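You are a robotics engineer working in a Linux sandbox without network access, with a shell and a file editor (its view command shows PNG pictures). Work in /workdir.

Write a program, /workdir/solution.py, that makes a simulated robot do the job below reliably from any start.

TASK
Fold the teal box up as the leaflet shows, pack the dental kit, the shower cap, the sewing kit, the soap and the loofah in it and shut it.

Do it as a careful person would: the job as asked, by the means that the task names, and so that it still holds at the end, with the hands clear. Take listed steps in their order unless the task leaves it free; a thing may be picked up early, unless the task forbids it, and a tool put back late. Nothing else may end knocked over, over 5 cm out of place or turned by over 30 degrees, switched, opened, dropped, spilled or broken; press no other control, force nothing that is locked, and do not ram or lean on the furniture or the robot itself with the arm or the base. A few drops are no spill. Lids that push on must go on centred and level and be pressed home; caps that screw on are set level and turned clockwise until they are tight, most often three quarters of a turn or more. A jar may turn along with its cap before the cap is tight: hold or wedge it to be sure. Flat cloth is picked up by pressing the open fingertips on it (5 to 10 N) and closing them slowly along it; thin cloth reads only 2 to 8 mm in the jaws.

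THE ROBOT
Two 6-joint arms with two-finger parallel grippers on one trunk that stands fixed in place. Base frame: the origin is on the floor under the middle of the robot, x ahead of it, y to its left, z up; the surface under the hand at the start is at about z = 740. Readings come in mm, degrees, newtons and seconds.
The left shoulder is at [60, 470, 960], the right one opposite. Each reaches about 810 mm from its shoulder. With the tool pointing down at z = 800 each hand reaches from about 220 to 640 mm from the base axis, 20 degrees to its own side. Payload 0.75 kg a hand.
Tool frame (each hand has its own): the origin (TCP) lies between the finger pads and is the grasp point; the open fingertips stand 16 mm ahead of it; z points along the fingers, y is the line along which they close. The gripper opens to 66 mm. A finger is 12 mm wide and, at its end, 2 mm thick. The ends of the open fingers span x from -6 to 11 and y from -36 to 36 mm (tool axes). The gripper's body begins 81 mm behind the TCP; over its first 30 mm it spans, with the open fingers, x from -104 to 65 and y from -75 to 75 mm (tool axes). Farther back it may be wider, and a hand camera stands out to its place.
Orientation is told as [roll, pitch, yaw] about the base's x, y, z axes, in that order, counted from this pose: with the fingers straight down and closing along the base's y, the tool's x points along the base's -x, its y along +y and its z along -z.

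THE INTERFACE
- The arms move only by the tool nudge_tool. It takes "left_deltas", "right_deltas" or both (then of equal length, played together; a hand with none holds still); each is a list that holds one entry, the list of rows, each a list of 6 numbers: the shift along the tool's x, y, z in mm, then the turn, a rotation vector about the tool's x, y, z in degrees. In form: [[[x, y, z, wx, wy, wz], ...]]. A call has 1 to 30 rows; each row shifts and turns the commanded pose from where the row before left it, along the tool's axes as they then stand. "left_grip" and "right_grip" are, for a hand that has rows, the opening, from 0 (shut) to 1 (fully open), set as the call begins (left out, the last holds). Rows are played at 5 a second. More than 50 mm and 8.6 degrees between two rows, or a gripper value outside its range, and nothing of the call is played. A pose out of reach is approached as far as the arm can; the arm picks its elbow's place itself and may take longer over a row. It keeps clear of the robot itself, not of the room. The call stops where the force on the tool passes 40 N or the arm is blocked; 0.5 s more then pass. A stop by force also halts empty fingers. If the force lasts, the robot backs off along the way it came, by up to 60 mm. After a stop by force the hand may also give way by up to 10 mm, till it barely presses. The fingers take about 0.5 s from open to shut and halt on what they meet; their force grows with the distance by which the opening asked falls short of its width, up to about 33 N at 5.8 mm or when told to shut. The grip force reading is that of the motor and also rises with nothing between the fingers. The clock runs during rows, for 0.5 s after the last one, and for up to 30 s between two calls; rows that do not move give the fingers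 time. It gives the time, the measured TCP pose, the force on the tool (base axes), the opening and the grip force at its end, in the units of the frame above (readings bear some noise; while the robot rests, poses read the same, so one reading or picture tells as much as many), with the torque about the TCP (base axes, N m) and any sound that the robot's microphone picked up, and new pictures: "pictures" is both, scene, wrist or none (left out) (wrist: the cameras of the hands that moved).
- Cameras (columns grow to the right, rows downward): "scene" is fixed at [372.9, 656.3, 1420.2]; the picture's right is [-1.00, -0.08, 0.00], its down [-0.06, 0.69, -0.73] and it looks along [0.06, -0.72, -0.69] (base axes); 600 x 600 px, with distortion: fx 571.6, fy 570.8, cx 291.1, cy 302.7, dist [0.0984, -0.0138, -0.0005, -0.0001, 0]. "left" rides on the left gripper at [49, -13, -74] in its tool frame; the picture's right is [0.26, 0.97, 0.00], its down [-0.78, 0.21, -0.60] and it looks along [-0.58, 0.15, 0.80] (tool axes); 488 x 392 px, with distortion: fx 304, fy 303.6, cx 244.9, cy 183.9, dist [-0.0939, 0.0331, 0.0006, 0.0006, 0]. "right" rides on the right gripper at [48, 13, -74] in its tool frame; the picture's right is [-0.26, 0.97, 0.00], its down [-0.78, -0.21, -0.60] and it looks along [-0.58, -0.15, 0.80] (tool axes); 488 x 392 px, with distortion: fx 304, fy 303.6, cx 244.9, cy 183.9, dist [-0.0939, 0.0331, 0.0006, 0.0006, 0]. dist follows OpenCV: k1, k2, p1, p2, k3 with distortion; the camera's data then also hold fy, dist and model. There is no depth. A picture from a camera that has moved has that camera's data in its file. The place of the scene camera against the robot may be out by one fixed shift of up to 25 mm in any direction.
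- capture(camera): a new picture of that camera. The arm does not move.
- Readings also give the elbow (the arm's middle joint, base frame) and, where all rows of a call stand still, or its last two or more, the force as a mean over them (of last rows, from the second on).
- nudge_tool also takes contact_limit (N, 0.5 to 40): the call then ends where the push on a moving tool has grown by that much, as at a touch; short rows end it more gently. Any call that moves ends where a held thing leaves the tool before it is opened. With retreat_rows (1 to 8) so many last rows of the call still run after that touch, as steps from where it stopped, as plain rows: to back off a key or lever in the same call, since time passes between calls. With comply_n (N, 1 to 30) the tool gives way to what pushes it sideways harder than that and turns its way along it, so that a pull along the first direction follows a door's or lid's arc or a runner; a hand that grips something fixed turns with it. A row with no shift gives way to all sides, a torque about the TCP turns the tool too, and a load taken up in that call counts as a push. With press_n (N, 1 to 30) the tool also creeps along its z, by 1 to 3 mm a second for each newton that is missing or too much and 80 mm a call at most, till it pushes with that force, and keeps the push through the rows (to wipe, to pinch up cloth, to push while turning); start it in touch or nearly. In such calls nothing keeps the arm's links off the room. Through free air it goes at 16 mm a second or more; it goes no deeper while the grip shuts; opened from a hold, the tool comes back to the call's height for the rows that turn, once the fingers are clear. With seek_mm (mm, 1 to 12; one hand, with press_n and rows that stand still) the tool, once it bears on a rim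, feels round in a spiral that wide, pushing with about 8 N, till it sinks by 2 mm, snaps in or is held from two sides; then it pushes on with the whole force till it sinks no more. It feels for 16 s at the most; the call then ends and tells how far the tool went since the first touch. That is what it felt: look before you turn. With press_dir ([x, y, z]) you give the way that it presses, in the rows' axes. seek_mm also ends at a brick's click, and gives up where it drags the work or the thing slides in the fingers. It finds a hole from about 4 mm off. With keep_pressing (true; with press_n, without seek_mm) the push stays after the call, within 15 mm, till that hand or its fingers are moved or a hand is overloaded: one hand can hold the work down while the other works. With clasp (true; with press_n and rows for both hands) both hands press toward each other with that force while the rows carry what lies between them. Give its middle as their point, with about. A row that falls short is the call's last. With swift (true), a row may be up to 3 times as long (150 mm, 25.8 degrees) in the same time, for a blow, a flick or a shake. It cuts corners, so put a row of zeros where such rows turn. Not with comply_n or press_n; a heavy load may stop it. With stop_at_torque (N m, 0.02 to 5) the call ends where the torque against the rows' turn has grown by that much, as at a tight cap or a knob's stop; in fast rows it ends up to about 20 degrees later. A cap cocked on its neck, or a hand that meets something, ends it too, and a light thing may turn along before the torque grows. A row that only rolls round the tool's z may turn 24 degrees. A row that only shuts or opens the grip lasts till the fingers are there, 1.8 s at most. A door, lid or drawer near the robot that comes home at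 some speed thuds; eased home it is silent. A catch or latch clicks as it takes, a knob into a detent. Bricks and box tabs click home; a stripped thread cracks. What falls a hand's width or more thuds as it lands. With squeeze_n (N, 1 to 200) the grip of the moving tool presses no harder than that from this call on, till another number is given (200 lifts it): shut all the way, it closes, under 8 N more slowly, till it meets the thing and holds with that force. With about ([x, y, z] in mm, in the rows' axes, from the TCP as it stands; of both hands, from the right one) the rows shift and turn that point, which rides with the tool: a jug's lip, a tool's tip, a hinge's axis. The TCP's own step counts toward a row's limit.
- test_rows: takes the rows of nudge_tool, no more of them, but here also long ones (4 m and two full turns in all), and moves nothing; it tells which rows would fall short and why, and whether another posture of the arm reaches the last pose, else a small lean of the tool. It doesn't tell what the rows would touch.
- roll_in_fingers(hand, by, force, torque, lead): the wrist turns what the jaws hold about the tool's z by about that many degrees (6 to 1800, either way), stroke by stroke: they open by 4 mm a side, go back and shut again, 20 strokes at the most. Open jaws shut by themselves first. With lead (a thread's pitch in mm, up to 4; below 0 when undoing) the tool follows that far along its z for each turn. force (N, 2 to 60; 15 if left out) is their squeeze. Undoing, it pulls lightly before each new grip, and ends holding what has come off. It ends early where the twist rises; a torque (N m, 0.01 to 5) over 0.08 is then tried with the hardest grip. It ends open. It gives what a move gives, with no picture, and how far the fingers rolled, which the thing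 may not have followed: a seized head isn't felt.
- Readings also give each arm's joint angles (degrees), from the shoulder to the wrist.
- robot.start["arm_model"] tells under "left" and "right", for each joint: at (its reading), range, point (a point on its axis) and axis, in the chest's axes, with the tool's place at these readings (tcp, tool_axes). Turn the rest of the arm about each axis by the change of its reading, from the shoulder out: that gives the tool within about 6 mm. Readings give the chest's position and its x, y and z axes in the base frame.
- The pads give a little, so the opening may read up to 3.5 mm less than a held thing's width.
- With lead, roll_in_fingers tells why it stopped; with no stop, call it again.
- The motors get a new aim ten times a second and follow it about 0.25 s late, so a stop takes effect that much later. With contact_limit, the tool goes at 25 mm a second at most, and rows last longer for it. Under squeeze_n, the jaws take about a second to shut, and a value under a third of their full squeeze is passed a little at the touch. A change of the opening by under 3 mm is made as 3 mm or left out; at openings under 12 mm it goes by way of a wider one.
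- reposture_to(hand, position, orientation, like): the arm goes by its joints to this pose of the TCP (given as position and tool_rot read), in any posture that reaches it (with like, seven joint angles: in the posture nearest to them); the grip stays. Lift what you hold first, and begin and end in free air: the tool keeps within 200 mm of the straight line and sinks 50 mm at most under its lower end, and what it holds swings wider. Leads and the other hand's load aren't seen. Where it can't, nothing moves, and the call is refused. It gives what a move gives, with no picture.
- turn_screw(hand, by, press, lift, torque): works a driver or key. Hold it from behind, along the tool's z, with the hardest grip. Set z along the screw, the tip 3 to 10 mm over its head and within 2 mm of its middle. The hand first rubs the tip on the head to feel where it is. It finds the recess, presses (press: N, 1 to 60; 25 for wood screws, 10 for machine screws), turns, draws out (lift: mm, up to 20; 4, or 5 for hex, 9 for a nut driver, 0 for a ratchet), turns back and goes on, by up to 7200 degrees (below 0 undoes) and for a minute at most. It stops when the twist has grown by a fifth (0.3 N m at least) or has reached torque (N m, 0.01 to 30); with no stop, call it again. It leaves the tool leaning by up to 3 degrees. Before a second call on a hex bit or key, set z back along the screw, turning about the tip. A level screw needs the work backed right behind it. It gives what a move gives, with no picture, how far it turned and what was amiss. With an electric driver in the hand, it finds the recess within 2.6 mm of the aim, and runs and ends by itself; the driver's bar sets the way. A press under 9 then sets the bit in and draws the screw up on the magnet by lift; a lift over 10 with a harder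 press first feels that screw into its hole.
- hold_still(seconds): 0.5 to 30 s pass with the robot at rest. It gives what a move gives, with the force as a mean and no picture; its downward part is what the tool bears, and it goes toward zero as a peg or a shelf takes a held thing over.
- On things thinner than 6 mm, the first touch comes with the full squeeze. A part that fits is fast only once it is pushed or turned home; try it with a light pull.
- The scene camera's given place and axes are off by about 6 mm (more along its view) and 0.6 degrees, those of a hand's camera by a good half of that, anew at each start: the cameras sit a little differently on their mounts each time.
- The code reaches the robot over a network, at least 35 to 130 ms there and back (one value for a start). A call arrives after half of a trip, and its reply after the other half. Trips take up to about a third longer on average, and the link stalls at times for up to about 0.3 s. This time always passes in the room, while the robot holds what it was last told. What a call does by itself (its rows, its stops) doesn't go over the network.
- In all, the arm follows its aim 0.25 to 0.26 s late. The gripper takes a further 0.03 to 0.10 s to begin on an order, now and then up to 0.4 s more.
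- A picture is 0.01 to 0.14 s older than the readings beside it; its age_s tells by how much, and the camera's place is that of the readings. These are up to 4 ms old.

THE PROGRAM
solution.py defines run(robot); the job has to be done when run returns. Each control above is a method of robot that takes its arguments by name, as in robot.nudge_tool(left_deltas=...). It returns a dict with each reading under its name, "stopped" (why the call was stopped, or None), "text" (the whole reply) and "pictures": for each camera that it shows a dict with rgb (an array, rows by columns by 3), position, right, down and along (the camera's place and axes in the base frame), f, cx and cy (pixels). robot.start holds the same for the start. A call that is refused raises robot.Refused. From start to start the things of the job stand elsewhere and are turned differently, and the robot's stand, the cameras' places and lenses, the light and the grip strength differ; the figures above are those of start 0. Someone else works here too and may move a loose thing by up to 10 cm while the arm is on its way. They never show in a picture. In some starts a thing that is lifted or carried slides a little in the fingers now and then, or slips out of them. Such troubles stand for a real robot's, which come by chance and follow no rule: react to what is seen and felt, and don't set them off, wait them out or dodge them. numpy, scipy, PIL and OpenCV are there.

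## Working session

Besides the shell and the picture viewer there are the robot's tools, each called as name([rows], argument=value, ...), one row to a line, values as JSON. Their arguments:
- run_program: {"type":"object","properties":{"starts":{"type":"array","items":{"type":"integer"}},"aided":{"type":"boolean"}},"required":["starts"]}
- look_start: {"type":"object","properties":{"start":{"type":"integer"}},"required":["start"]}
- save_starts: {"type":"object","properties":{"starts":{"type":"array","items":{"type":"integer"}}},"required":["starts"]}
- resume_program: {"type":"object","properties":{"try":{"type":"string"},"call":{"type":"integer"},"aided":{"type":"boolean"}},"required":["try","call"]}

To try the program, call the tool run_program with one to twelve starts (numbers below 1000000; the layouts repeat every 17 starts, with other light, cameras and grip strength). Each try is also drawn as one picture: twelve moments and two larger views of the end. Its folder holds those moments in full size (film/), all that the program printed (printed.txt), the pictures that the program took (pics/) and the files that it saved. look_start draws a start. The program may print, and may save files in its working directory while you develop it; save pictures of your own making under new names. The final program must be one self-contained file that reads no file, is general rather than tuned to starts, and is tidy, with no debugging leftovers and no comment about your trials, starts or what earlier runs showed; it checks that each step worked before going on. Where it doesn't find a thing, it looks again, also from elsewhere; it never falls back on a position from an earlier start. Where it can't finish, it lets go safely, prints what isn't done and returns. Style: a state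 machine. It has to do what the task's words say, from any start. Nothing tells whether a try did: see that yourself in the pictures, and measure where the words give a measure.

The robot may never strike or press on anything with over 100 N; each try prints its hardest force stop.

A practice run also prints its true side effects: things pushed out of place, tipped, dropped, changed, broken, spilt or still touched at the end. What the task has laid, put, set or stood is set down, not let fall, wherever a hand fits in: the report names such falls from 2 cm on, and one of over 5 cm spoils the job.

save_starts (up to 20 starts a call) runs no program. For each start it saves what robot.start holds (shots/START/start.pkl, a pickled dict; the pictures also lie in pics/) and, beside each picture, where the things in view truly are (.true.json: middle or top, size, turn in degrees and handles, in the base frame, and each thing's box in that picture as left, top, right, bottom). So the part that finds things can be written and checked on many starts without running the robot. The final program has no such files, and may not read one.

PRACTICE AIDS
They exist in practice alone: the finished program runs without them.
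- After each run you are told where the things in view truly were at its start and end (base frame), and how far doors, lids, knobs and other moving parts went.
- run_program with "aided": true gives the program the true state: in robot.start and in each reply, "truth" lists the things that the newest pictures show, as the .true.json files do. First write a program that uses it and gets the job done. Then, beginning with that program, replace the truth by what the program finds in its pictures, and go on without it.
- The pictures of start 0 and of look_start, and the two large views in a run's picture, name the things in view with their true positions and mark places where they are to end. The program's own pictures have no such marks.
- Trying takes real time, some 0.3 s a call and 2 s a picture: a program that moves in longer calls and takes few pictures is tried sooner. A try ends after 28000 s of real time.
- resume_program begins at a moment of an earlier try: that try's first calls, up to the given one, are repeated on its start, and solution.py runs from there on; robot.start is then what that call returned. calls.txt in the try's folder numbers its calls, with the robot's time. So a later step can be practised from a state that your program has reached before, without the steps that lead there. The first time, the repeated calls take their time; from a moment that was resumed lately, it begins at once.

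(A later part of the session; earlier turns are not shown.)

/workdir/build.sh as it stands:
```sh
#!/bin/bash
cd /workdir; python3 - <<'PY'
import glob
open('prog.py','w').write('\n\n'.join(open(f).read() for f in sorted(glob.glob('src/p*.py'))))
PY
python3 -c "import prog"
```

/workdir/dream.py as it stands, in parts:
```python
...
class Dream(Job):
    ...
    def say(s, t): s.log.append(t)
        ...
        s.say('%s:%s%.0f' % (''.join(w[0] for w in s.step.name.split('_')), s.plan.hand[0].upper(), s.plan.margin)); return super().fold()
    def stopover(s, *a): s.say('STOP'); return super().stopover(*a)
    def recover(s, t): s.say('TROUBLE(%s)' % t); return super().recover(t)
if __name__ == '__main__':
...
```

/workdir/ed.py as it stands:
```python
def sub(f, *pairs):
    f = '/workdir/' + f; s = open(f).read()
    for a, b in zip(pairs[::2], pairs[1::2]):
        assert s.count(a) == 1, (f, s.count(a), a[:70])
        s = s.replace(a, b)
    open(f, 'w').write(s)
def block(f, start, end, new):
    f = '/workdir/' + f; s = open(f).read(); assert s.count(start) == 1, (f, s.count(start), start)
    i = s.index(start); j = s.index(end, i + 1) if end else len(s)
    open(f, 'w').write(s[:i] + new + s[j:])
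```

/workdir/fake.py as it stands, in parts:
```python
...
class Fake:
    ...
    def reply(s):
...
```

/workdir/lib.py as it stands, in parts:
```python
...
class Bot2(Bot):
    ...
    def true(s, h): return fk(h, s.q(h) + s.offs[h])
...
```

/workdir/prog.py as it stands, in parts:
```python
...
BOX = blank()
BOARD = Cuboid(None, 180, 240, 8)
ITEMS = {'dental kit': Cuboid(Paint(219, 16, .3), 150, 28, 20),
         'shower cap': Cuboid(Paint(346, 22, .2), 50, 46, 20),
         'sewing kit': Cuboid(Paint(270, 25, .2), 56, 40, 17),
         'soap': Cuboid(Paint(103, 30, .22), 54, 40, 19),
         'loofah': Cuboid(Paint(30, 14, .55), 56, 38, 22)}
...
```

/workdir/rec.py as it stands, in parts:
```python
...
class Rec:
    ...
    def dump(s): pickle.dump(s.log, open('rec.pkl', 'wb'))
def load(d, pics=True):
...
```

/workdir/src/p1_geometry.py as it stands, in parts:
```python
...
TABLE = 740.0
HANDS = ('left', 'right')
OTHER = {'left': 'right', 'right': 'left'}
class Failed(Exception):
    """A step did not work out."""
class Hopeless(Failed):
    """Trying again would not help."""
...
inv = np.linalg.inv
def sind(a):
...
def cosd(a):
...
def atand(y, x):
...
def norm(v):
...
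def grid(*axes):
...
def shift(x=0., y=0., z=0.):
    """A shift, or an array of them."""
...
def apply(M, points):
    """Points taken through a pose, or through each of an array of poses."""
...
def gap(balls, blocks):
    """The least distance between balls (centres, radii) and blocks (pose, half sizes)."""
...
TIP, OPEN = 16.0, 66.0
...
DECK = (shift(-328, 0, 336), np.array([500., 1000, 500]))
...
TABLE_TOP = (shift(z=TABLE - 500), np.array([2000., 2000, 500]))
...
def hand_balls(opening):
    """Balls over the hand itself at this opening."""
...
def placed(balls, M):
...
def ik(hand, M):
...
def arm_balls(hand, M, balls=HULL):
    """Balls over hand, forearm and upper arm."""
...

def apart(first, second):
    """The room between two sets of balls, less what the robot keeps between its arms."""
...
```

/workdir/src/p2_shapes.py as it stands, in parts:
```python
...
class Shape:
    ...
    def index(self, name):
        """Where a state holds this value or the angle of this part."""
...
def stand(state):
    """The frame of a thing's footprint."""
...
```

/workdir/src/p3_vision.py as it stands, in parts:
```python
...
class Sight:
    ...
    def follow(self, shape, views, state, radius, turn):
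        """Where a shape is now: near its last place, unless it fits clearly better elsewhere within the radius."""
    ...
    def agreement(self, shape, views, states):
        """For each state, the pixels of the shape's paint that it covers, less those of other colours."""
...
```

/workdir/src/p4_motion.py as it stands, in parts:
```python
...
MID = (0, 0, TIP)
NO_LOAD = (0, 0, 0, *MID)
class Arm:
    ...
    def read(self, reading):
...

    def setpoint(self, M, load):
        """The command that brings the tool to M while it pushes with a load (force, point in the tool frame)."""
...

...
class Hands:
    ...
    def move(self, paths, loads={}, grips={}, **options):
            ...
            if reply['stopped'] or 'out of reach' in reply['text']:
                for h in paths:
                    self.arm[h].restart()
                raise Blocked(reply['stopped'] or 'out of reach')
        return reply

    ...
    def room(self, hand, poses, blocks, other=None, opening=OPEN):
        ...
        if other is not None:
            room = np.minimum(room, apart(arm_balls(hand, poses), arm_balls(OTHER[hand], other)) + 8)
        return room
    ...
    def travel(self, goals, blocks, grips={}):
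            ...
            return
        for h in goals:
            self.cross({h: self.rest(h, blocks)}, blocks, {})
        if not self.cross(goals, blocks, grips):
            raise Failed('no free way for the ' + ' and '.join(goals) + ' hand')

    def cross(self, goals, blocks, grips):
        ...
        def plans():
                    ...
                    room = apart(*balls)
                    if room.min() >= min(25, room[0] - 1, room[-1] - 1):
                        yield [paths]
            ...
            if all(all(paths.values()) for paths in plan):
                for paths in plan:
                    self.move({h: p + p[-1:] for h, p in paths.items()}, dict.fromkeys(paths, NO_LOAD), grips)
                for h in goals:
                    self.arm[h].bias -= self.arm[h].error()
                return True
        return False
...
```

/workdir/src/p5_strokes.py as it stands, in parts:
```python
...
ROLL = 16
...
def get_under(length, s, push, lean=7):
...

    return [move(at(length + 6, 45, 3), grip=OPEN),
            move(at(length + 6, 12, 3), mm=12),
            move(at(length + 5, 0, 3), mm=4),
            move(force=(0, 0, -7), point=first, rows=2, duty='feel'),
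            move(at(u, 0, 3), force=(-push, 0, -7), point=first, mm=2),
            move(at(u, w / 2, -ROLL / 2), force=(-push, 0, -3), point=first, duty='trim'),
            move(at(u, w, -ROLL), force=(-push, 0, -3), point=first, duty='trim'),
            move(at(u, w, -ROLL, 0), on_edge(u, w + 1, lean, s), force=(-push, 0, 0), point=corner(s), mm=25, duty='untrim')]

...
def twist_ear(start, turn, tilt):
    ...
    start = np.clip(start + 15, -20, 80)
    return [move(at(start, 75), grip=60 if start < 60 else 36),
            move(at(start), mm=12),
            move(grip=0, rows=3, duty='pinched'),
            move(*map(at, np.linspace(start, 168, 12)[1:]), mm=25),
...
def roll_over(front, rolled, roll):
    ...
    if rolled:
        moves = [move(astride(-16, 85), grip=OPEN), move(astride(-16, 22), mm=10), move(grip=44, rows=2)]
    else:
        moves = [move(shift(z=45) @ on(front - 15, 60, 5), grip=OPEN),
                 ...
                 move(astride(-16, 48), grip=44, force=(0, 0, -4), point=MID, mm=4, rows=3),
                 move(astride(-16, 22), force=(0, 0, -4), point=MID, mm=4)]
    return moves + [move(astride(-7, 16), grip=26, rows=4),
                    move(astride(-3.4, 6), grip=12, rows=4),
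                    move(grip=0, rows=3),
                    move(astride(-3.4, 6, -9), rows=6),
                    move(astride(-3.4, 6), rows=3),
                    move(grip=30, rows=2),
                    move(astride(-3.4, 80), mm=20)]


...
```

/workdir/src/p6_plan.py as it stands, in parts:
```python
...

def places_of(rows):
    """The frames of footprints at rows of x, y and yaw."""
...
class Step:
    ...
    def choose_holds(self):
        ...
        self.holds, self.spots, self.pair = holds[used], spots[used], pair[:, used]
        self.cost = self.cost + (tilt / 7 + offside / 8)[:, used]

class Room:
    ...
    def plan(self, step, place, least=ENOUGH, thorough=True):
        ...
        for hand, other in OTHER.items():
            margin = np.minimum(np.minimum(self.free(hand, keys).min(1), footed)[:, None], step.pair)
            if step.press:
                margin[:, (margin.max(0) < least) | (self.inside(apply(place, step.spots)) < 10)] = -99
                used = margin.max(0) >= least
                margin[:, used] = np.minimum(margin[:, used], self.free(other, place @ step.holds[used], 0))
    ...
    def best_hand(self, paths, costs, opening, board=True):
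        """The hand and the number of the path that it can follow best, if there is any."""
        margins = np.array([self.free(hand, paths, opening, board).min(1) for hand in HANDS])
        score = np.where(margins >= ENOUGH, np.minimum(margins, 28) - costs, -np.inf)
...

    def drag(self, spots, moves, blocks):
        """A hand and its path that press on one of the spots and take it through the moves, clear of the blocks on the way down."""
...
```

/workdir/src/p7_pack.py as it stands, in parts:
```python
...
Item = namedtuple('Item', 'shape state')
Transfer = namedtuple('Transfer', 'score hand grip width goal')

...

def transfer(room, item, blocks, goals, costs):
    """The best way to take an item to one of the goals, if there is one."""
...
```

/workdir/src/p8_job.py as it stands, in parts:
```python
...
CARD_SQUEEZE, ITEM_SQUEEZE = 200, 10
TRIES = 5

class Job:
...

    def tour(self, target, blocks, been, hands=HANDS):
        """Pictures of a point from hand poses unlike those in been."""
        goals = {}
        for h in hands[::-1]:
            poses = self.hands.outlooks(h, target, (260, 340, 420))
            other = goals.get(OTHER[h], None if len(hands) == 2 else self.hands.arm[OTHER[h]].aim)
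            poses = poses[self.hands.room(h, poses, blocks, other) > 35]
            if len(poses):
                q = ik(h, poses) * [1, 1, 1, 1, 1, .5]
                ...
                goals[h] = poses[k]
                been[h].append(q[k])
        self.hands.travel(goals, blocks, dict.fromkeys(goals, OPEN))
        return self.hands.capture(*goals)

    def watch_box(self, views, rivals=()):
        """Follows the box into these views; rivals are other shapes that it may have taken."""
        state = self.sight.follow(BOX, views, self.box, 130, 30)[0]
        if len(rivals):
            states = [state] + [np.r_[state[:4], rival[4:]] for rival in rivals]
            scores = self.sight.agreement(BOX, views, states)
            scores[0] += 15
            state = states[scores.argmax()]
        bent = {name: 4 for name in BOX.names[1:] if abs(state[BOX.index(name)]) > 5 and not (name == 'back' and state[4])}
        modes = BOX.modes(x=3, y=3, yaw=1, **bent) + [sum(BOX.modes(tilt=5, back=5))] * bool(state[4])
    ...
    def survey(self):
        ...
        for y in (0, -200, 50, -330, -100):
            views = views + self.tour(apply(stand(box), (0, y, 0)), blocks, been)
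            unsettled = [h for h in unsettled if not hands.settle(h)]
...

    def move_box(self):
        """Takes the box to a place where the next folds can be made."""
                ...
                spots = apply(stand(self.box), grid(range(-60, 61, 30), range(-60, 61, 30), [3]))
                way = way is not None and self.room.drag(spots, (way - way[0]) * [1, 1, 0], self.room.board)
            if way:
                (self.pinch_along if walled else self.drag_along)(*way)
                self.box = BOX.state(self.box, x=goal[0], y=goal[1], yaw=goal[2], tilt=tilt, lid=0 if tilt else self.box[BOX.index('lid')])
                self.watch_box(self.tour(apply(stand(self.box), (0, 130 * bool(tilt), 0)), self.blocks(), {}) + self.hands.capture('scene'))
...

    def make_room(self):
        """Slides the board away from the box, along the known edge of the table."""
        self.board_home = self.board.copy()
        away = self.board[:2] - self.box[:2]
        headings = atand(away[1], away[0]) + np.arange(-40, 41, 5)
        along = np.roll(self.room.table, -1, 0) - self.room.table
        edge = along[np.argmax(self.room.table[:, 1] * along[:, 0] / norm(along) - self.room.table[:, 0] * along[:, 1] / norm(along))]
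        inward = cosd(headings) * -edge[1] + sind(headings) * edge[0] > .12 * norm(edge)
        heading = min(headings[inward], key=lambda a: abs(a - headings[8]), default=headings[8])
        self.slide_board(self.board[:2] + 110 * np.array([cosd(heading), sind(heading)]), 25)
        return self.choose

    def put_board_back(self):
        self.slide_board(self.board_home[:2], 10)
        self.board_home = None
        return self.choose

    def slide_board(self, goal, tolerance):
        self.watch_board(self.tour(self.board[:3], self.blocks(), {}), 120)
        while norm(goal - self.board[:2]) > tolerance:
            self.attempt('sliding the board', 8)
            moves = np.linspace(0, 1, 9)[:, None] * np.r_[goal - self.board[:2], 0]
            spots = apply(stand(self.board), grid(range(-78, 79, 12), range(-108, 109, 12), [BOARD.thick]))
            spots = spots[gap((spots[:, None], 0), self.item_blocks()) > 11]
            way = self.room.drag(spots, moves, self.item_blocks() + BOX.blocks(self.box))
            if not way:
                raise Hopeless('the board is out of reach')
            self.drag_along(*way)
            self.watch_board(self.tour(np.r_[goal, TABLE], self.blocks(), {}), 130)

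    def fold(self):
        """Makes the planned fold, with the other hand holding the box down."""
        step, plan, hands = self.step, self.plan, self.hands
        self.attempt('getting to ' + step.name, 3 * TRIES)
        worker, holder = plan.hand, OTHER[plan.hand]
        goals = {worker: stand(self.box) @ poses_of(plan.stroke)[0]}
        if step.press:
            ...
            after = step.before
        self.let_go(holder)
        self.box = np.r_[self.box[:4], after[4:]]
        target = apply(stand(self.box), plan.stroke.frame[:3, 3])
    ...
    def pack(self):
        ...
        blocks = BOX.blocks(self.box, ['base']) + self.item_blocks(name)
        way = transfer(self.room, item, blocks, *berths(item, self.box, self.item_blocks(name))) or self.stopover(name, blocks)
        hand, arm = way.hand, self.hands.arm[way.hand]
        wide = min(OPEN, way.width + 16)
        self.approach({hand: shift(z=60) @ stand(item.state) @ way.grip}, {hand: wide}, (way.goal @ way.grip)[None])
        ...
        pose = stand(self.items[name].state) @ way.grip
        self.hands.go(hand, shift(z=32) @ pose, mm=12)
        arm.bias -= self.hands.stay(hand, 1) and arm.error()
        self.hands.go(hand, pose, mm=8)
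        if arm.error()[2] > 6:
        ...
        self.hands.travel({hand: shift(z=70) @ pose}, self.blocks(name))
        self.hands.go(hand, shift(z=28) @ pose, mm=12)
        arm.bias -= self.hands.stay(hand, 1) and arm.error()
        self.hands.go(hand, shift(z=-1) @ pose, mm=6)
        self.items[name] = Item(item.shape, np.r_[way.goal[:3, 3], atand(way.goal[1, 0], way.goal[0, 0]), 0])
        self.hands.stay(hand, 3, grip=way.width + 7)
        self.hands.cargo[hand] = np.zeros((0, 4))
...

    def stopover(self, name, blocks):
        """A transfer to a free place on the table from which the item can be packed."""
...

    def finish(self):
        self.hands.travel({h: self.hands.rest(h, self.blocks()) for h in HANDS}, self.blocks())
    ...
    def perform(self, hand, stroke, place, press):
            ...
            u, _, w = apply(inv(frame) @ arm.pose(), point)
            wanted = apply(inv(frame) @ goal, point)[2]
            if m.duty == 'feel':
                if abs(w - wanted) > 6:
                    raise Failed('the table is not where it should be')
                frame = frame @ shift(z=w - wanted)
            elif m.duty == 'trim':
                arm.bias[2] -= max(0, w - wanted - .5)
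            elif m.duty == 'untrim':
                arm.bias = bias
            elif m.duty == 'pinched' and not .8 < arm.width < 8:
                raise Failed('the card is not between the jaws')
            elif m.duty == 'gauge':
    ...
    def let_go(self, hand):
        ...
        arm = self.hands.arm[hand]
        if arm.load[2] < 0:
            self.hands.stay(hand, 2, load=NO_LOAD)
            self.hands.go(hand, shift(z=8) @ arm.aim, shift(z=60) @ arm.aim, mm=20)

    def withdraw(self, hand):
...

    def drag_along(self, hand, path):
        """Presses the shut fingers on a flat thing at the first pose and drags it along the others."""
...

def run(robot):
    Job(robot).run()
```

```bash
cd /workdir && python3 - <<'EOF'
from ed import *
sub('src/p1_geometry.py', '''def apart(first''', '''def unbroken(hand, paths):
    """Whether the joints can follow these paths without a jump."""
    return (abs(np.diff(ik(hand, paths), axis=-2)) < 90).all((-1, -2))


def apart(first''')
sub('src/p4_motion.py',
'''                for h in paths:
                    self.arm[h].restart()
''','''                for h in paths:
                    if reply['stopped'] or h + ' hand out of reach' in reply['text']:
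                        self.arm[h].restart()
''',
"arm_balls(OTHER[hand], other)) + 8)", "arm_balls(OTHER[hand], other)) - 6)",
"if room.min() >= min(25, ", "if room.min() >= min(35, ",
'''                for paths in plan:
                    self.move({h: p + p[-1:] for h, p in paths.items()}, dict.fromkeys(paths, NO_LOAD), grips)
                for h in goals:
                    self.arm[h].bias -= self.arm[h].error()
''','''                for h in goals:
                    self.arm[h].bias = np.zeros(3)
                for paths in plan:
                    self.move({h: p + p[-1:] for h, p in paths.items()}, dict.fromkeys(paths, NO_LOAD), grips)
''',
'''    def setpoint(self''', '''    def trim(self):
        """Makes up for the error that the tool has in free air."""
        self.bias = self.bias - np.clip(self.error(), -6, 6)

    def setpoint(self''')
sub('src/p5_strokes.py',
'''    return [move(at(length + 6, 45, 3), grip=OPEN),
            move(at(length + 6, 12, 3), mm=12),
            move(at(length + 5, 0, 3), mm=4),
            move(force=(0, 0, -7), point=first, rows=2, duty='feel'),
            move(at(u, 0, 3), force=(-push, 0, -7), point=first, mm=2),
''','''    return [move(at(length + 12, 45, 3), grip=OPEN),
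            move(at(length + 8, 12, 3), mm=9, duty='aim'),
            move(at(length + 7, 0, 3), mm=4),
            move(force=(0, 0, -7), point=first, rows=2, duty='feel'),
            move(at(u, 0, 3), force=(-push, 0, -7), point=first, mm=2, duty='edge'),
''',
"force=(-push, 0, -3), point=first, duty='trim'),\n            move(at(u, w, -ROLL), force=(-push, 0, -3), point=first, duty='trim'),",
"force=(-push, 0, -3), point=first, duty='stay low'),\n            move(at(u, w, -ROLL), force=(-push, 0, -3), point=first, duty='stay low'),",
"duty='untrim'", "duty='rise'",
'''    return [move(at(start, 75), grip=60 if start < 60 else 36),
            move(at(start), mm=12),
''','''    return [move(at(start, 85), grip=60 if start < 60 else 36),
            move(at(start, 62), mm=9, duty='aim'),
            move(at(start), mm=9),
''',
'''        moves = [move(astride(-16, 85), grip=OPEN), move(astride(-16, 22), mm=10), move(grip=44, rows=2)]
''','''        moves = [move(astride(-16, 85), grip=OPEN), move(astride(-16, 24), mm=10), move(grip=44, rows=2)]
''',
'''                 move(astride(-16, 22), force=(0, 0, -4), point=MID, mm=4)]
    return moves + [move(astride(-7, 16), grip=26, rows=4),
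                    move(astride(-3.4, 6), grip=12, rows=4),
                    move(grip=0, rows=3),
                    move(astride(-3.4, 6, -9), rows=6),
                    move(astride(-3.4, 6), rows=3),
                    move(grip=30, rows=2),
                    move(astride(-3.4, 80), mm=20)]
''','''                 move(astride(-16, 24), force=(0, 0, -4), point=MID, mm=4)]
    return moves + [move(astride(-12, 6), force=(1, 0, -4), point=MID, mm=4),
                    move(astride(-8, 6), grip=28, force=(0, 0, -2), point=MID, rows=4),
                    move(astride(-3.4, 6), grip=12, rows=4),
                    move(grip=0, rows=3),
                    move(astride(-3.4, 6, 6), rows=4),
                    move(astride(-3.4, 6, -10), rows=8),
                    move(rows=2, duty='gripped'),
                    move(grip=30, rows=2),
                    move(astride(-3.4, 20), astride(-3.4, 80), mm=20)]
''')
sub('src/p6_plan.py',
'''def places_of(rows)''', '''def slippery(poses):
    """Whether fingers that stand in these poses touch with their smooth flank instead of their pads."""
    return poses[..., 2, 0] < -.4


def places_of(rows)''',
"(tilt / 7 + offside / 8)[:, used]", "(tilt / 7 + offside / 8 + 10 * slippery(holds))[:, used]",
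'''            margin = np.minimum(np.minimum(self.free(hand, keys).min(1), footed)[:, None], step.pair)
''','''            margin = np.minimum(np.minimum(self.free(hand, keys).min(1) * unbroken(hand, keys), footed)[:, None], step.pair)
''',
"self.free(hand, paths, opening, board).min(1) for hand in HANDS])", "self.free(hand, paths, opening, board).min(1) * unbroken(hand, paths) for hand in HANDS])")
block('src/p6_plan.py', '    def drag(self', None, '''    def slide(self, spots, way, blocks, gripping):
        """A hand and its path that set the shut fingers on one of the spots, clear of the blocks, and take them along a way."""
        poses, spots, tilt = pressing(spots, (15, 30, 42, 52))
        clear = np.min([gap(placed(hand_balls(0), shift(z=z) @ poses), blocks) for z in (0, 15, 30)], 0)
        usable = (clear > 3) & (gap(placed(hand_balls(0)[1:7], poses), [TABLE_TOP]) > 0) & ~(slippery(poses) & gripping)
        cost = tilt / 6 + norm(spots - spots.mean(0)) / 25 - np.minimum(clear, 18)
        paths = shift(*way.T) @ poses[usable, None]
        best = usable.any() and self.best_hand(paths[:, ::max(1, len(way) // 4)], cost[usable], 0, False)
        return (best[0], paths[best[1]]) if best else None

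    def shove(self, board, heading, distance, blocks):
        """A hand and its path that push the board by its edge, in line with its middle."""
        slant = abs(np.array([cosd(heading - board[3]), sind(heading - board[3])]))
        k = np.argmax(slant / BOARD.size[:2])
        if slant[k] < cosd(29):
            return None
        way = np.array([cosd(heading), sind(heading), 0])
        spot = board[:3] - way * (BOARD.size[k] / 2 + 16) / slant[k]
        return self.slide(spot[None], np.linspace(0, distance + 11 / slant[k], 9)[:, None] * way, blocks + BOARD.blocks(board), False)
''')
block('src/p7_pack.py', 'def transfer(room', None, '''def ratings(room, shape, blocks, places, play):
    """How well each hand, with each grip, gets at an item at each of the places."""
    grips, widths, costs = item_grips(shape)
    margins = np.array([[straddles(room, hand, places @ grip, min(OPEN, width + play), blocks) for grip, width in zip(grips, widths)]
                        for hand in HANDS])
    return np.where(margins >= ENOUGH, np.minimum(margins, 20) - costs[:, None] / 2, -np.inf)


def transfer(room, item, blocks, goals, costs, stopovers):
    """The best way to take an item to one of the goals or, failing that, to a stopover from which it can be done."""
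    pick = ratings(room, item.shape, blocks, stand(item.state)[None], PICK_PLAY)
    put = ratings(room, item.shape, blocks, goals, PUT_PLAY) - costs
    score = pick + put
    if not np.isfinite(score).any():
        goals, there = stopovers, ratings(room, item.shape, blocks, stopovers, PICK_PLAY)
        onward = (there + put.max(-1, keepdims=True, initial=-np.inf)).max((0, 1))
        score = pick + there + onward - norm(goals[:, :2, 3] - item.state[:2]) / 60
    if np.isfinite(score).any():
        h, k, n = np.unravel_index(score.argmax(), score.shape)
        grips, widths, _ = item_grips(item.shape)
        return Transfer(HANDS[h], grips[k], widths[k], goals[n])
''')
sub('src/p7_pack.py', "'score hand grip width goal'", "'hand grip width goal'",
"FLOOR = ", "PICK_PLAY, PUT_PLAY = 18, 7\nFLOOR = ")
sub('src/p8_job.py',
'''        state = self.sight.follow(BOX, views, self.box, 130, 30)[0]
        if len(rivals):
            states = [state] + [np.r_[state[:4], rival[4:]] for rival in rivals]
            scores = self.sight.agreement(BOX, views, states)
            scores[0] += 15
            state = states[scores.argmax()]
        bent = {name: 4 for''','''        def likeliest(*places):
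            states = [np.r_[place[:4], form[4:]] for form in (self.box, *rivals) for place in places]
            return states[np.argmax(self.sight.agreement(BOX, views, states) + 15 * (np.arange(len(states)) < len(places)))]

        state = likeliest(self.box)
        for _ in range(1 + bool(rivals)):
            state = likeliest(self.sight.follow(BOX, views, state, 130, 30)[0], state)
        bent = {name: 8 for''',
"self.hands.outlooks(h, target, (260, 340, 420))", "self.hands.outlooks(h, target, distances)",
"def tour(self, target, blocks, been, hands=HANDS):", "def tour(self, target, blocks, been, distances=(330, 420)):",
'''        for h in hands[::-1]:
''', '''        for h in HANDS[::-1]:
''',
'''            other = goals.get(OTHER[h], None if len(hands) == 2 else self.hands.arm[OTHER[h]].aim)
            poses = poses[self.hands.room(h, poses, blocks, other) > 35]
''','''            poses = poses[self.hands.room(h, poses, blocks, goals.get(OTHER[h])) > 35]
''',
'''                been[h].append(q[k])
''','''                been[h].append(q[k])
            else:
                goals[h] = self.hands.rest(h, blocks)
''',
"(0, y, 0)), blocks, been)", "(0, y, 0)), blocks, been, (260, 340, 420))",
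"way is not None and self.room.drag(spots, (way - way[0]) * [1, 1, 0], self.room.board)", "way is not None and self.room.slide(spots, (way - way[0]) * [1, 1, 0], self.room.board, True)",
'''                (self.pinch_along if walled else self.drag_along)(*way)
''','''                self.pinch_along(*way) if walled else self.slide_along(*way, 14, 5)
''',
'''        self.let_go(holder)
        self.box =''', '''        if step.press:
            self.let_go(holder)
        self.box =''',
'''            elif m.duty == 'trim':
                arm.bias[2] -= max(0, w - wanted - .5)
            elif m.duty == 'untrim':
                arm.bias = bias
            elif m.duty == 'pinched' and not .8 < arm.width < 8:
''','''            elif m.duty == 'aim':
                arm.trim()
                bias = arm.bias.copy()
            elif m.duty == 'edge' and off[0] < -4:
                raise Failed('the finger has missed the edge')
            elif m.duty == 'stay low':
                arm.bias[2] -= max(0, off[2] - .5)
            elif m.duty == 'rise':
                arm.bias = bias
            elif m.duty in GRIPPED and not .8 < arm.width < GRIPPED[m.duty]:
''',
'''            wanted = apply(inv(frame) @ goal, point)[2]
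            if m.duty == 'feel':
                if abs(w - wanted) > 6:
                    raise Failed('the table is not where it should be')
                frame = frame @ shift(z=w - wanted)
''','''            off = (apply(arm.pose(), point) - apply(goal, point)) @ frame[:3, :3]
            if m.duty == 'feel':
                if abs(off[2]) > 6:
                    raise Failed('the table is not where it should be')
                frame = frame @ shift(z=off[2])
''',
"TRIES = 5", "GRIPPED = {'pinched': 8, 'gripped': 14}\nTRIES = 5",
'''        if arm.load[2] < 0:
            self.hands.stay(hand, 2, load=NO_LOAD)
            self.hands.go(hand, shift(z=8) @ arm.aim, shift(z=60) @ arm.aim, mm=20)
''','''        if apply(arm.aim, MID)[2] < TABLE + WALL_TOP + 15:
            self.hands.stay(hand, 2, load=NO_LOAD)
            self.hands.go(hand, shift(z=8) @ arm.aim, shift(z=65) @ arm.aim, mm=20)
''',
"way = transfer(self.room, item, blocks, *berths(item, self.box, self.item_blocks(name))) or self.stopover(name, blocks)\n",
"way = transfer(self.room, item, blocks, *berths(item, self.box, self.item_blocks(name)), self.stopovers(name))\n        if not way:\n            raise Hopeless('no way to pack the ' + name)\n",
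"way.width + 16)", "way.width + PICK_PLAY)", "grip=way.width + 7)", "grip=way.width + PUT_PLAY)",
'''        self.hands.go(hand, shift(z=32) @ pose, mm=12)
        arm.bias -= self.hands.stay(hand, 1) and arm.error()
''','''        self.hands.go(hand, shift(z=28) @ pose, mm=9)
        arm.trim()
''',
'''        self.hands.go(hand, shift(z=28) @ pose, mm=12)
        arm.bias -= self.hands.stay(hand, 1) and arm.error()
''','''        self.hands.go(hand, shift(z=28) @ pose, mm=9)
        arm.trim()
''')
block('src/p8_job.py', '    def stopover(self', '    def finish', '''    def stopovers(self, name):
        """Free places for an item on the table."""
        places = places_of(grid(range(240, 600, 35), range(-400, 500, 35), range(0, 180, 30)))
        points = apply(places, outline_points(self.items[name].shape))
        return places[(gap((points, 0), self.blocks(name) + [DECK]) > 25) & (self.room.inside(points).min(1) > 5)]

''')
block('src/p8_job.py', '    def make_room', '    def fold(self', '''    def make_room(self):
        """Pushes the board away from the box, in a way that can be undone."""
        self.watch_board(self.tour(self.board[:3], self.blocks(), {}), 120)
        away = self.board[:2] - self.box[:2]
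        for distance, turn in itertools.product((120, 100, 80), SWERVES):
            heading = atand(away[1], away[0]) + turn
            there = shift(distance * cosd(heading), distance * sind(heading))
            goal = np.r_[apply(there, self.board[:3]), self.board[3:]]
            if (self.room.shove(self.board, heading, distance, self.item_blocks() + BOX.blocks(self.box))
                    and self.room.shove(goal, heading + 180, distance, [(there @ M, half) for M, half in self.item_blocks()])):
                self.board_home = self.board.copy()
                self.push_board(goal[:2], 20)
                return self.choose
        raise Hopeless('no room can be made')

    def put_board_back(self):
        self.watch_board(self.tour(self.board[:3], self.blocks(), {}), 120)
        self.push_board(self.board_home[:2], 15)
        if norm(self.board[:2] - self.board_home[:2]) > 40:
            print('The board is not back in its place.')
        self.board_home = None
        return self.choose

    def push_board(self, goal, tolerance):
        """Pushes the board as near to a goal as it can be brought."""
        for _ in range(4):
            x, y = goal - self.board[:2]
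            blocks = self.item_blocks() + BOX.blocks(self.box)
            ways = (self.room.shove(self.board, atand(y, x) + turn, np.hypot(x, y) * cosd(turn), blocks) for turn in SWERVES)
            way = np.hypot(x, y) > tolerance and next(filter(None, ways), None)
            if not way:
                return
            self.slide_along(*way, 3, 3)
            self.watch_board(self.tour(np.r_[goal, TABLE], self.blocks(), {}), 140)

''')
block('src/p8_job.py', '    def drag_along', 'def run(robot)', '''    def slide_along(self, hand, path, press, push):
        """Sets the shut fingers down at the first pose, and takes them along the others with these forces."""
        hands, arm = self.hands, self.hands.arm[hand]
        way = (path[-1] - path[0])[:3, 3] / norm((path[-1] - path[0])[:3, 3])
        self.approach({hand: shift(z=55) @ path[0]}, {hand: 0}, path)
        hands.go(hand, shift(z=30) @ path[0], mm=9)
        arm.trim()
        hands.go(hand, path[0], mm=7)
        hands.stay(hand, 3, load=(0, 0, -press, *MID))
        if arm.error()[2] > 5:
            raise Failed('the fingers stand on something')
        hands.go(hand, path[1], mm=6, load=(*push * way[:2], -press, *MID))
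        hands.go(hand, *path[1:], mm=10)
        arm.bias = np.zeros(3)
        hands.go(hand, arm.pose(), least=3, load=(0, 0, -press, *MID))
        self.let_go(hand)


''')
sub('src/p8_job.py', "TRIES = 5", "SWERVES = sorted(range(-45, 46, 5), key=abs)\nTRIES = 5")
s = open('dream.py').read()
i = s.index('    def slide_board'); j = s.index('    def move_box')
s = s[:i] + '''    def push_board(s, goal, tol): s.say('board%s' % (goal - s.board[:2])); super().push_board(goal, tol); s.say('left%.0f' % norm(goal - s.board[:2]))
    def slide_along(s, hand, path, press, push):
        super().slide_along(hand, path, press, push); s.say('%s:%s%.0f' % ('drag' if press > 5 else 'push', hand[0], np.degrees(np.arccos(-path[0][2, 2]))))
        if press < 5:
            d = path[-1][:2, 3] - path[0][:2, 3]; d *= 1 - 12 / norm(d); s.board[:2] += d
            for it in s.items.values(): it.state[:2] += d
''' + s[j:]
s = s.replace("    def stopover(s, *a): s.say('STOP'); return super().stopover(*a)\n", "    def pack(s):\n        n = next(n for n in ITEMS if n not in s.done); r = super().pack()\n        if r == s.pack: s.say(n[:2] + ('' if in_box(s.items[n], s.box) else '~'))\n        return r\n")
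open('dream.py', 'w').write(s)
EOF
./build.sh; export OMP_NUM_THREADS=1 OPENBLAS_NUM_THREADS=1; (timeout 560 python3 dream.py 7 12 13 > d1.txt 2>&1 &); timeout 560 python3 dream.py 14 2 0 > d2.txt 2>&1; sleep 20; cat d1.txt d2.txt
```

```text
Traceback (most recent call last):
  File "/workdir/dream.py", line 8, in <module>
    LAY = pickle.load(open('layouts.pkl', 'rb'))
                      ~~~~^^^^^^^^^^^^^^^^^^^^^
FileNotFoundError: [Errno 2] No such file or directory: 'layouts.pkl'
Traceback (most recent call last):
  File "/workdir/dream.py", line 8, in <module>
    LAY = pickle.load(open('layouts.pkl', 'rb'))
                      ~~~~^^^^^^^^^^^^^^^^^^^^^
FileNotFoundError: [Errno 2] No such file or directory: 'layouts.pkl'
```

```bash
cd /workdir && ls -la layouts.pkl; ls shots/7 shots/7/pics 2>/dev/null | head -20; grep -l "layouts.pkl" *.py
```

```text
shots/7:
pics
start.pkl

shots/7/pics:
000_left.json
000_left.png
000_left.true.json
000_right.json
000_right.png
000_right.true.json
000_scene.json
000_scene.png
000_scene.true.json
an8.py
an9.py
dream.py
t1.py
top.pyls: cannot access 'layouts.pkl': No such file or directory
```

```bash
cd /workdir && python3 - <<'EOF'
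import json, glob, pickle
from world import BOARD as BD
import numpy as np
LAY={}
for n in range(17):
    T={}
    for f in glob.glob(f'shots/{n}/pics/*.true.json'):
        j=json.load(open(f)); j=j if isinstance(j,list) else j.get('things', j)
        T.update({t['name']:t for t in j})
    LAY[n]=(None,T)
    print(n,[k for k in ('dental kit','shower cap','sewing kit','soap','loofah') if k not in T],end=' ')
pickle.dump(LAY,open('layouts.pkl','wb'))
EOF
export OMP_NUM_THREADS=1 OPENBLAS_NUM_THREADS=1; timeout 560 python3 dream.py 7 12 13 > d1.txt 2>&1 & timeout 560 python3 dream.py 14 2 0 > d2.txt 2>&1; wait; echo; cat d1.txt d2.txt
```

```text
0 [] 1 [] 2 [] 3 [] 4 [] 5 [] 6 [] 7 [] 8 [] 9 [] 10 [] 11 [] 12 [] 13 [] 14 [] 15 [] 16 [] 
7 r:L27 ->[372 100 61  0] l:R28 rfe:L25 lfe:R28 ->[372 52 -9  0] rbe:L28 lbe:L28 f:R28 i:R28 t:R28 b:L28 ->[532 -76 51 47] rw:L28 lw:R28 f:L28 ->[372 84  1  0] de~ de sh se so lo~ lo s:L28 | DONE sim 717 calls 383 pics 160 cpu 103 low 20
12 drag:l0 ->[324 244 80  0] r:L19 ->[324 244 80  0] board[ 48 -110] push:l30 left0 ->[388 164 30  0] l:R28 rfe:L18 lfe:R14 rbe:L27 ->[420 180 140  0] lbe:L23 f:L23 i:L28 t:L28 ->[436 100 20  0] b:L25 ->[564 -28 50 47] rw:L28 lw:R28 f:L28 ->[452 244 40  0] board[-48 110] push:r42 left0 de sh se TROUBLE(no way to pack the soap) | FAIL sim 676 calls 361 pics 150 cpu 154 low 14
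13 r:L28 ->[307 138 56  0] TROUBLE(no room can be made) | FAIL sim 44 calls 28 pics 9 cpu 21 low 34
14 r:L28 ->[302 229 54  0] board[ 11 -119] push:l30 left0 ->[388 164 74  0] l:R28 ->[452 132 104  0] rfe:L28 rbe:L28 lbe:L14 ->[404 164 154  0] lfe:L28 f:L28 i:L28 t:L28 TROUBLE(no place for the fold back) | FAIL sim 369 calls 204 pics 81 cpu 100 low 15
2 r:L28 ->[274 194 43  0] board[ 83 -86] push:r30 left0 ->[372 116 63  0] l:R28 rfe:L28 lfe:R28 ->[356 52  3  0] rbe:L28 lbe:L18 f:R23 i:R28 t:R28 b:L28 ->[516 -92 33 47] rw:L28 lw:R28 f:L28 ->[324 68 -7  0] board[-83 86] push:r30 left0 de sh se so lo s:L28 | DONE sim 744 calls 393 pics 160 cpu 111 low 7
0 drag:l0 ->[340 116 -4  0] r:L28 ->[372 164 26  0] l:R22 rfe:L26 lfe:R22 rbe:L28 ->[340 68 -14  0] lbe:L28 f:R28 i:R28 t:L28 ->[324 20 -24  0] b:L28 ->[532 -12 56 47] rw:L28 lw:R28 f:L27 ->[404 68 -24  0] de~ de sh se so lo s:L28 | DONE sim 741 calls 394 pics 164 cpu 138 low 20
```

```bash
cd /workdir && cat > bg.sh <<'EOF'
#!/bin/bash
# bg.sh layouts... : dream in the background from a frozen copy; results in /workdir/dream.txt
mkdir -p /tmp/dr && cp /workdir/{prog,dream,fake,world}.py /workdir/layouts.pkl /tmp/dr/ && cd /tmp/dr || exit 1
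export OMP_NUM_THREADS=1 OPENBLAS_NUM_THREADS=1
setsid nohup nice -n 19 python3 dream.py "$@" > /workdir/dream.txt 2>&1 &
EOF
chmod +x bg.sh; ./bg.sh 1 3 4 5 6 8 9 10 11 15 16; echo '{"troubles": 2, "folds": 2, "real": 1500}' > cfg.json
```

```text
(no output)
```

run_program(starts=[7,0,2,4], aided=true)

```text
start 7: the program ran to its end; ended at 403 s after 252 calls; force stops 0; side effects: none; picture: runs/061_start7/film.png
truly, at the start (base frame, mm): teal box middle [379.0, 50.0, 741.0], turned 11.0 degrees; dental kit middle [334.0, -379.0, 758.0], turned 101.0 degrees; teal box inside top [379.0, 52.0, 743.0], turned 11.0 degrees; shower cap middle [424.0, -411.0, 758.0], turned 101.0 degrees; sewing kit middle [406.0, -317.0, 756.0], turned 101.0 degrees; soap middle [510.0, -395.0, 757.0], turned 101.0 degrees; loofah middle [492.0, -300.0, 759.0], turned 101.0 degrees; teal box left front ear middle [277.0, -85.0, 741.0], turned to -0.0 degrees (shut 90.0, open 0.0); teal box left side middle [255.0, 25.0, 741.0], turned to 0.0 degrees (shut 90.0, open 0.0); teal box front wall middle [402.0, -60.0, 741.0], turned to -0.0 degrees (shut 90.0, open 0.0); teal box wall top middle [407.0, -88.0, 741.0], turned to -0.0 degrees (shut 90.0, open 0.0); teal box inner wall middle [413.0, -116.0, 741.0], turned to -0.0 degrees (shut 90.0, open 0.0); teal box left back ear middle [233.0, 135.0, 741.0], turned to 0.0 degrees (shut 90.0, open 0.0); teal box back wall middle [357.0, 160.0, 741.0], turned to -0.0 degrees (shut 90.0, open 0.0); teal box right front ear middle [526.0, -35.0, 741.0], turned to -0.0 degrees (shut 90.0, open 0.0); teal box right side middle [504.0, 75.0, 741.0], turned to 0.0 degrees (shut 90.0, open 0.0)
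truly, at the end (base frame, mm): teal box middle [380.0, 39.0, 742.0], turned -6.0 degrees; dental kit middle [334.0, -379.0, 758.0], turned 101.0 degrees; teal box inside top [380.0, 41.0, 743.0], turned -6.0 degrees; shower cap middle [424.0, -411.0, 758.0], turned 101.0 degrees; sewing kit middle [406.0, -317.0, 756.0], turned 101.0 degrees; soap middle [510.0, -395.0, 757.0], turned 101.0 degrees; loofah middle [492.0, -300.0, 759.0], turned 101.0 degrees; teal box right back ear middle [462.0, 115.0, 768.0], turned to 89.6 degrees (shut 90.0, open 0.0); teal box back wall middle [392.0, 151.0, 741.0], turned to 0.0 degrees (shut 90.0, open 0.0); teal box left side middle [278.0, 50.0, 767.0], turned to 86.8 degrees (shut 90.0, open 0.0); teal box left back ear middle [275.0, 159.0, 766.0], turned to -29.4 degrees (shut 90.0, open 0.0); teal box right side middle [482.0, 29.0, 767.0], turned to 88.3 degrees (shut 90.0, open 0.0); teal box lid middle [403.0, 258.0, 741.0], turned to 0.0 degrees (shut 90.0, open 0.0); teal box left front ear middle [298.0, -36.0, 769.0], turned to 89.8 degrees (shut 90.0, open 0.0); teal box right lid wing middle [519.0, 249.0, 742.0], turned to 0.1 degrees (shut 90.0, open 0.0); teal box right front ear middle [444.0, -51.0, 768.0], turned to 89.1 degrees (shut 90.0, open 0.0)
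truly, parts that move: teal box left front ear turns from 90 (shut) to 0 (open) degrees: -0 at the start, -60.4 to 160.2 on the way, 89.8 at the end; teal box left side turns from 90 (shut) to 0 (open) degrees: 0 at the start, 0 to 155.4 on the way, 86.8 at the end; teal box front wall turns from 90 (shut) to 0 (open) degrees: -0 at the start, -1.2 to 1.6 on the way, -0 at the end; teal box wall top turns from 90 (shut) to 0 (open) degrees: -0 at the start, -0.1 to 0.3 on the way, -0 at the end; teal box inner wall turns from 90 (shut) to 0 (open) degrees: -0 at the start, -0 to 0.7 on the way, 0 at the end; teal box left back ear turns from 90 (shut) to 0 (open) degrees: 0 at the start, -60.3 to 0.3 on the way, -29.4 at the end; teal box back wall turns from 90 (shut) to 0 (open) degrees: -0 at the start, -1.7 to 1 on the way, 0 at the end; teal box right front ear turns from 90 (shut) to 0 (open) degrees: -0 at the start, -75 to 161.4 on the way, 89.1 at the end

start 0: the program ran to its end; ended at 242 s after 141 calls; force stops 3, the hardest at 59 N; side effects: none; picture: runs/061_start0/film.png
truly, at the start (base frame, mm): teal box middle [330.0, 3.0, 741.0], turned -4.0 degrees; dental kit middle [268.0, -315.0, 758.0], turned 85.0 degrees; teal box inside top [330.0, 5.0, 743.0], turned -4.0 degrees; shower cap middle [346.0, -369.0, 758.0], turned 85.0 degrees; sewing kit middle [353.0, -274.0, 756.0], turned 85.0 degrees; soap middle [433.0, -376.0, 757.0], turned 85.0 degrees; loofah middle [441.0, -281.0, 759.0], turned 85.0 degrees; sundries board middle [359.0, -322.0, 744.0], turned 85.0 degrees; teal box left side middle [203.0, 12.0, 741.0], turned to 0.0 degrees (shut 90.0, open 0.0); teal box front wall middle [322.0, -109.0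, 741.0], turned to -0.0 degrees (shut 90.0, open 0.0); teal box left front ear middle [195.0, -100.0, 741.0], turned to -0.0 degrees (shut 90.0, open 0.0); teal box wall top middle [320.0, -138.0, 741.0], turned to -0.0 degrees (shut 90.0, open 0.0); teal box back wall middle [338.0, 115.0, 741.0], turned to -0.0 degrees (shut 90.0, open 0.0); teal box inner wall middle [318.0, -166.0, 741.0], turned to -0.0 degrees (shut 90.0, open 0.0); teal box left back ear middle [212.0, 123.0, 741.0], turned to 0.0 degrees (shut 90.0, open 0.0); teal box right side middle [457.0, -6.0, 741.0], turned to 0.0 degrees (shut 90.0, open 0.0)
truly, at the end (base frame, mm): teal box middle [406.0, 176.0, 742.0], turned -25.0 degrees; dental kit middle [268.0, -315.0, 758.0], turned 85.0 degrees; teal box inside top [407.0, 177.0, 743.0], turned -25.0 degrees; shower cap middle [346.0, -369.0, 758.0], turned 85.0 degrees; soap middle [433.0, -376.0, 757.0], turned 85.0 degrees; loofah middle [441.0, -281.0, 759.0], turned 85.0 degrees; teal box left front ear middle [253.0, 129.0, 766.0], turned to -36.4 degrees (shut 90.0, open 0.0); teal box left side middle [313.0, 219.0, 767.0], turned to 86.7 degrees (shut 90.0, open 0.0); teal box left back ear middle [341.0, 322.0, 766.0], turned to -36.4 degrees (shut 90.0, open 0.0); teal box front wall middle [360.0, 74.0, 742.0], turned to 0.1 degrees (shut 90.0, open 0.0); teal box wall top middle [348.0, 48.0, 742.0], turned to 0.0 degrees (shut 90.0, open 0.0); teal box inner wall middle [336.0, 22.0, 742.0], turned to -0.0 degrees (shut 90.0, open 0.0); teal box right side middle [499.0, 133.0, 767.0], turned to 88.2 degrees (shut 90.0, open 0.0); teal box right front ear middle [472.0, 29.0, 766.0], turned to -39.0 degrees (shut 90.0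, open 0.0); teal box back wall middle [453.0, 278.0, 742.0], turned to -0.0 degrees (shut 90.0, open 0.0); teal box right back ear middle [560.0, 222.0, 766.0], turned to -39.0 degrees (shut 90.0, open 0.0)
truly, parts that move: teal box left side turns from 90 (shut) to 0 (open) degrees: 0 at the start, 0 to 160.8 on the way, 86.7 at the end; teal box front wall turns from 90 (shut) to 0 (open) degrees: -0 at the start, -0 to 0.1 on the way, 0.1 at the end; teal box left front ear turns from 90 (shut) to 0 (open) degrees: -0 at the start, -36.4 to -0 on the way, -36.4 at the end; teal box wall top turns from 90 (shut) to 0 (open) degrees: -0 at the start, -0 to -0 on the way, 0 at the end; teal box back wall turns from 90 (shut) to 0 (open) degrees: -0 at the start, -0 to 0.1 on the way, -0 at the end; teal box inner wall turns from 90 (shut) to 0 (open) degrees: -0 at the start, -0 to -0 on the way, -0 at the end; teal box left back ear turns from 90 (shut) to 0 (open) degrees: 0 at the start, -76.6 to 0.1 on the way, -36.4 at the end; teal box right side turns from 90 (shut) to 0 (open) degrees: 0 at the start, 0 to 160.7 on the way, 88.2 at the end

start 2: the program ran to its end; ended at 125 s after 69 calls; force stops 1, the hardest at 42 N; side effects: none; picture: runs/061_start2/film.png
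truly, at the start (base frame, mm): teal box middle [274.0, 194.0, 741.0], turned 43.0 degrees; dental kit middle [569.0, 12.0, 758.0], turned -25.0 degrees; teal box inside top [273.0, 196.0, 743.0], turned 43.0 degrees; shower cap middle [490.0, -42.0, 758.0], turned -25.0 degrees; sewing kit middle [577.0, -82.0, 756.0], turned -25.0 degrees; soap middle [453.0, -122.0, 757.0], turned -25.0 degrees; loofah middle [540.0, -162.0, 759.0], turned -25.0 degrees; teal box front wall middle [350.0, 112.0, 741.0], turned to -0.0 degrees (shut 90.0, open 0.0); teal box wall top middle [370.0, 91.0, 741.0], turned to -0.0 degrees (shut 90.0, open 0.0); teal box left front ear middle [257.0, 26.0, 741.0], turned to -0.0 degrees (shut 90.0, open 0.0); teal box inner wall middle [389.0, 70.0, 741.0], turned to -0.0 degrees (shut 90.0, open 0.0); teal box right front ear middle [444.0, 198.0, 741.0], turned to -0.0 degrees (shut 90.0, open 0.0); teal box left side middle [181.0, 108.0, 741.0], turned to 0.0 degrees (shut 90.0, open 0.0); sundries board middle [530.0, -71.0, 744.0], turned -25.0 degrees; teal box right side middle [368.0, 281.0, 741.0], turned to 0.0 degrees (shut 90.0, open 0.0); teal box back wall middle [198.0, 277.0, 741.0], turned to -0.0 degrees (shut 90.0, open 0.0)
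truly, at the end (base frame, mm): teal box middle [271.0, 193.0, 742.0], turned 44.0 degrees; dental kit middle [569.0, 12.0, 758.0], turned -25.0 degrees; teal box inside top [270.0, 194.0, 743.0], turned 44.0 degrees; shower cap middle [490.0, -42.0, 758.0], turned -25.0 degrees; sewing kit middle [577.0, -82.0, 756.0], turned -25.0 degrees; soap middle [453.0, -122.0, 757.0], turned -25.0 degrees; loofah middle [540.0, -162.0, 759.0], turned -25.0 degrees; teal box right back ear middle [284.0, 352.0, 766.0], turned to -36.8 degrees (shut 90.0, open 0.0); teal box right side middle [346.0, 264.0, 767.0], turned to 87.0 degrees (shut 90.0, open 0.0); teal box right front ear middle [432.0, 199.0, 766.0], turned to -36.8 degrees (shut 90.0, open 0.0); teal box back wall middle [194.0, 274.0, 741.0], turned to -0.0 degrees (shut 90.0, open 0.0); welcome box leaflet middle [548.0, 446.0, 873.0], turned -55.0 degrees; teal box right lid wing middle [201.0, 434.0, 742.0], turned to 0.0 degrees (shut 90.0, open 0.0); teal box left side middle [180.0, 105.0, 742.0], turned to 0.0 degrees (shut 90.0, open 0.0); teal box lid middle [119.0, 351.0, 741.0], turned to 0.0 degrees (shut 90.0, open 0.0); teal box front wall middle [349.0, 112.0, 742.0], turned to 0.0 degrees (shut 90.0, open 0.0)
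truly, parts that move: teal box front wall turns from 90 (shut) to 0 (open) degrees: -0 at the start, -0 to -0 on the way, 0 at the end; teal box wall top turns from 90 (shut) to 0 (open) degrees: -0 at the start, -0 to -0 on the way, -0 at the end; teal box left front ear turns from 90 (shut) to 0 (open) degrees: -0 at the start, -0 to -0 on the way, 0 at the end; teal box inner wall turns from 90 (shut) to 0 (open) degrees: -0 at the start, -0 to -0 on the way, -0 at the end; teal box right front ear turns from 90 (shut) to 0 (open) degrees: -0 at the start, -77.3 to -0 on the way, -36.8 at the end; teal box left side turns from 90 (shut) to 0 (open) degrees: 0 at the start, 0 to 0 on the way, 0 at the end; teal box right side turns from 90 (shut) to 0 (open) degrees: 0 at the start, 0 to 160.9 on the way, 87 at the end; teal box back wall turns from 90 (shut) to 0 (open) degrees: -0 at the start, -0 to -0 on the way, -0 at the end

start 4: the program ran to its end; ended at 452 s after 285 calls; force stops 3, the hardest at 49 N; side effects: none; picture: runs/061_start4/film.png
truly, at the start (base frame, mm): teal box middle [421.0, 94.0, 741.0], turned 26.0 degrees; dental kit middle [503.0, -210.0, 758.0], turned -2.0 degrees; teal box inside top [420.0, 96.0, 743.0], turned 26.0 degrees; shower cap middle [453.0, -291.0, 758.0], turned -2.0 degrees; sewing kit middle [549.0, -293.0, 756.0], turned -2.0 degrees; soap middle [451.0, -379.0, 757.0], turned -2.0 degrees; loofah middle [547.0, -381.0, 759.0], turned -2.0 degrees; sundries board middle [501.0, -302.0, 744.0], turned -2.0 degrees; teal box left side middle [307.0, 37.0, 741.0], turned to 0.0 degrees (shut 90.0, open 0.0); teal box left front ear middle [357.0, -63.0, 741.0], turned to -0.0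 degrees (shut 90.0, open 0.0); teal box front wall middle [471.0, -6.0, 741.0], turned to -0.0 degrees (shut 90.0, open 0.0); teal box wall top middle [484.0, -32.0, 741.0], turned to -0.0 degrees (shut 90.0, open 0.0); teal box left back ear middle [257.0, 138.0, 741.0], turned to 0.0 degrees (shut 90.0, open 0.0); teal box inner wall middle [496.0, -58.0, 741.0], turned to -0.0 degrees (shut 90.0, open 0.0); teal box back wall middle [371.0, 195.0, 741.0], turned to -0.0 degrees (shut 90.0, open 0.0); teal box right side middle [535.0, 151.0, 741.0], turned to 0.0 degrees (shut 90.0, open 0.0)
truly, at the end (base frame, mm): teal box middle [395.0, 66.0, 742.0], turned -30.0 degrees; dental kit middle [503.0, -210.0, 758.0], turned -2.0 degrees; teal box inside top [396.0, 67.0, 743.0], turned -30.0 degrees; shower cap middle [453.0, -291.0, 758.0], turned -2.0 degrees; sewing kit middle [549.0, -293.0, 756.0], turned -2.0 degrees; soap middle [451.0, -379.0, 757.0], turned -2.0 degrees; loofah middle [547.0, -381.0, 759.0], turned -2.0 degrees; teal box inner wall middle [339.0, -30.0, 811.0], turned to 5.5 degrees (shut 90.0, open 0.0); teal box wall top middle [335.0, -37.0, 784.0], turned to 53.4 degrees (shut 90.0, open 0.0); teal box right front ear middle [416.0, -43.0, 767.0], turned to 90.5 degrees (shut 90.0, open 0.0); teal box front wall middle [343.0, -24.0, 761.0], turned to 49.3 degrees (shut 90.0, open 0.0); teal box left front ear middle [290.0, 29.0, 767.0], turned to 87.6 degrees (shut 90.0, open 0.0); teal box right side middle [483.0, 14.0, 767.0], turned to 89.3 degrees (shut 90.0, open 0.0); teal box right back ear middle [500.0, 100.0, 767.0], turned to 91.4 degrees (shut 90.0, open 0.0); teal box left side middle [307.0, 116.0, 767.0], turned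 to 89.9 degrees (shut 90.0, open 0.0); teal box back wall middle [451.0, 163.0, 741.0], turned to -0.0 degrees (shut 90.0, open 0.0)
truly, parts that move: teal box left side turns from 90 (shut) to 0 (open) degrees: 0 at the start, 0 to 160.8 on the way, 89.9 at the end; teal box left front ear turns from 90 (shut) to 0 (open) degrees: -0 at the start, -77.7 to 155.5 on the way, 87.6 at the end; teal box front wall turns from 90 (shut) to 0 (open) degrees: -0 at the start, -1.6 to 91.3 on the way, 49.3 at the end; teal box wall top turns from 90 (shut) to 0 (open) degrees: -0 at the start, -0.1 to 102.9 on the way, 53.4 at the end; teal box left back ear turns from 90 (shut) to 0 (open) degrees: 0 at the start, -77.7 to 160 on the way, 89.9 at the end; teal box inner wall turns from 90 (shut) to 0 (open) degrees: -0 at the start, -0 to 16.6 on the way, 5.5 at the end; teal box back wall turns from 90 (shut) to 0 (open) degrees: -0 at the start, -1.3 to 0.7 on the way, -0 at the end; teal box right side turns from 90 (shut) to 0 (open) degrees: 0 at the start, 0 to 160.6 on the way, 89.3 at the end
```

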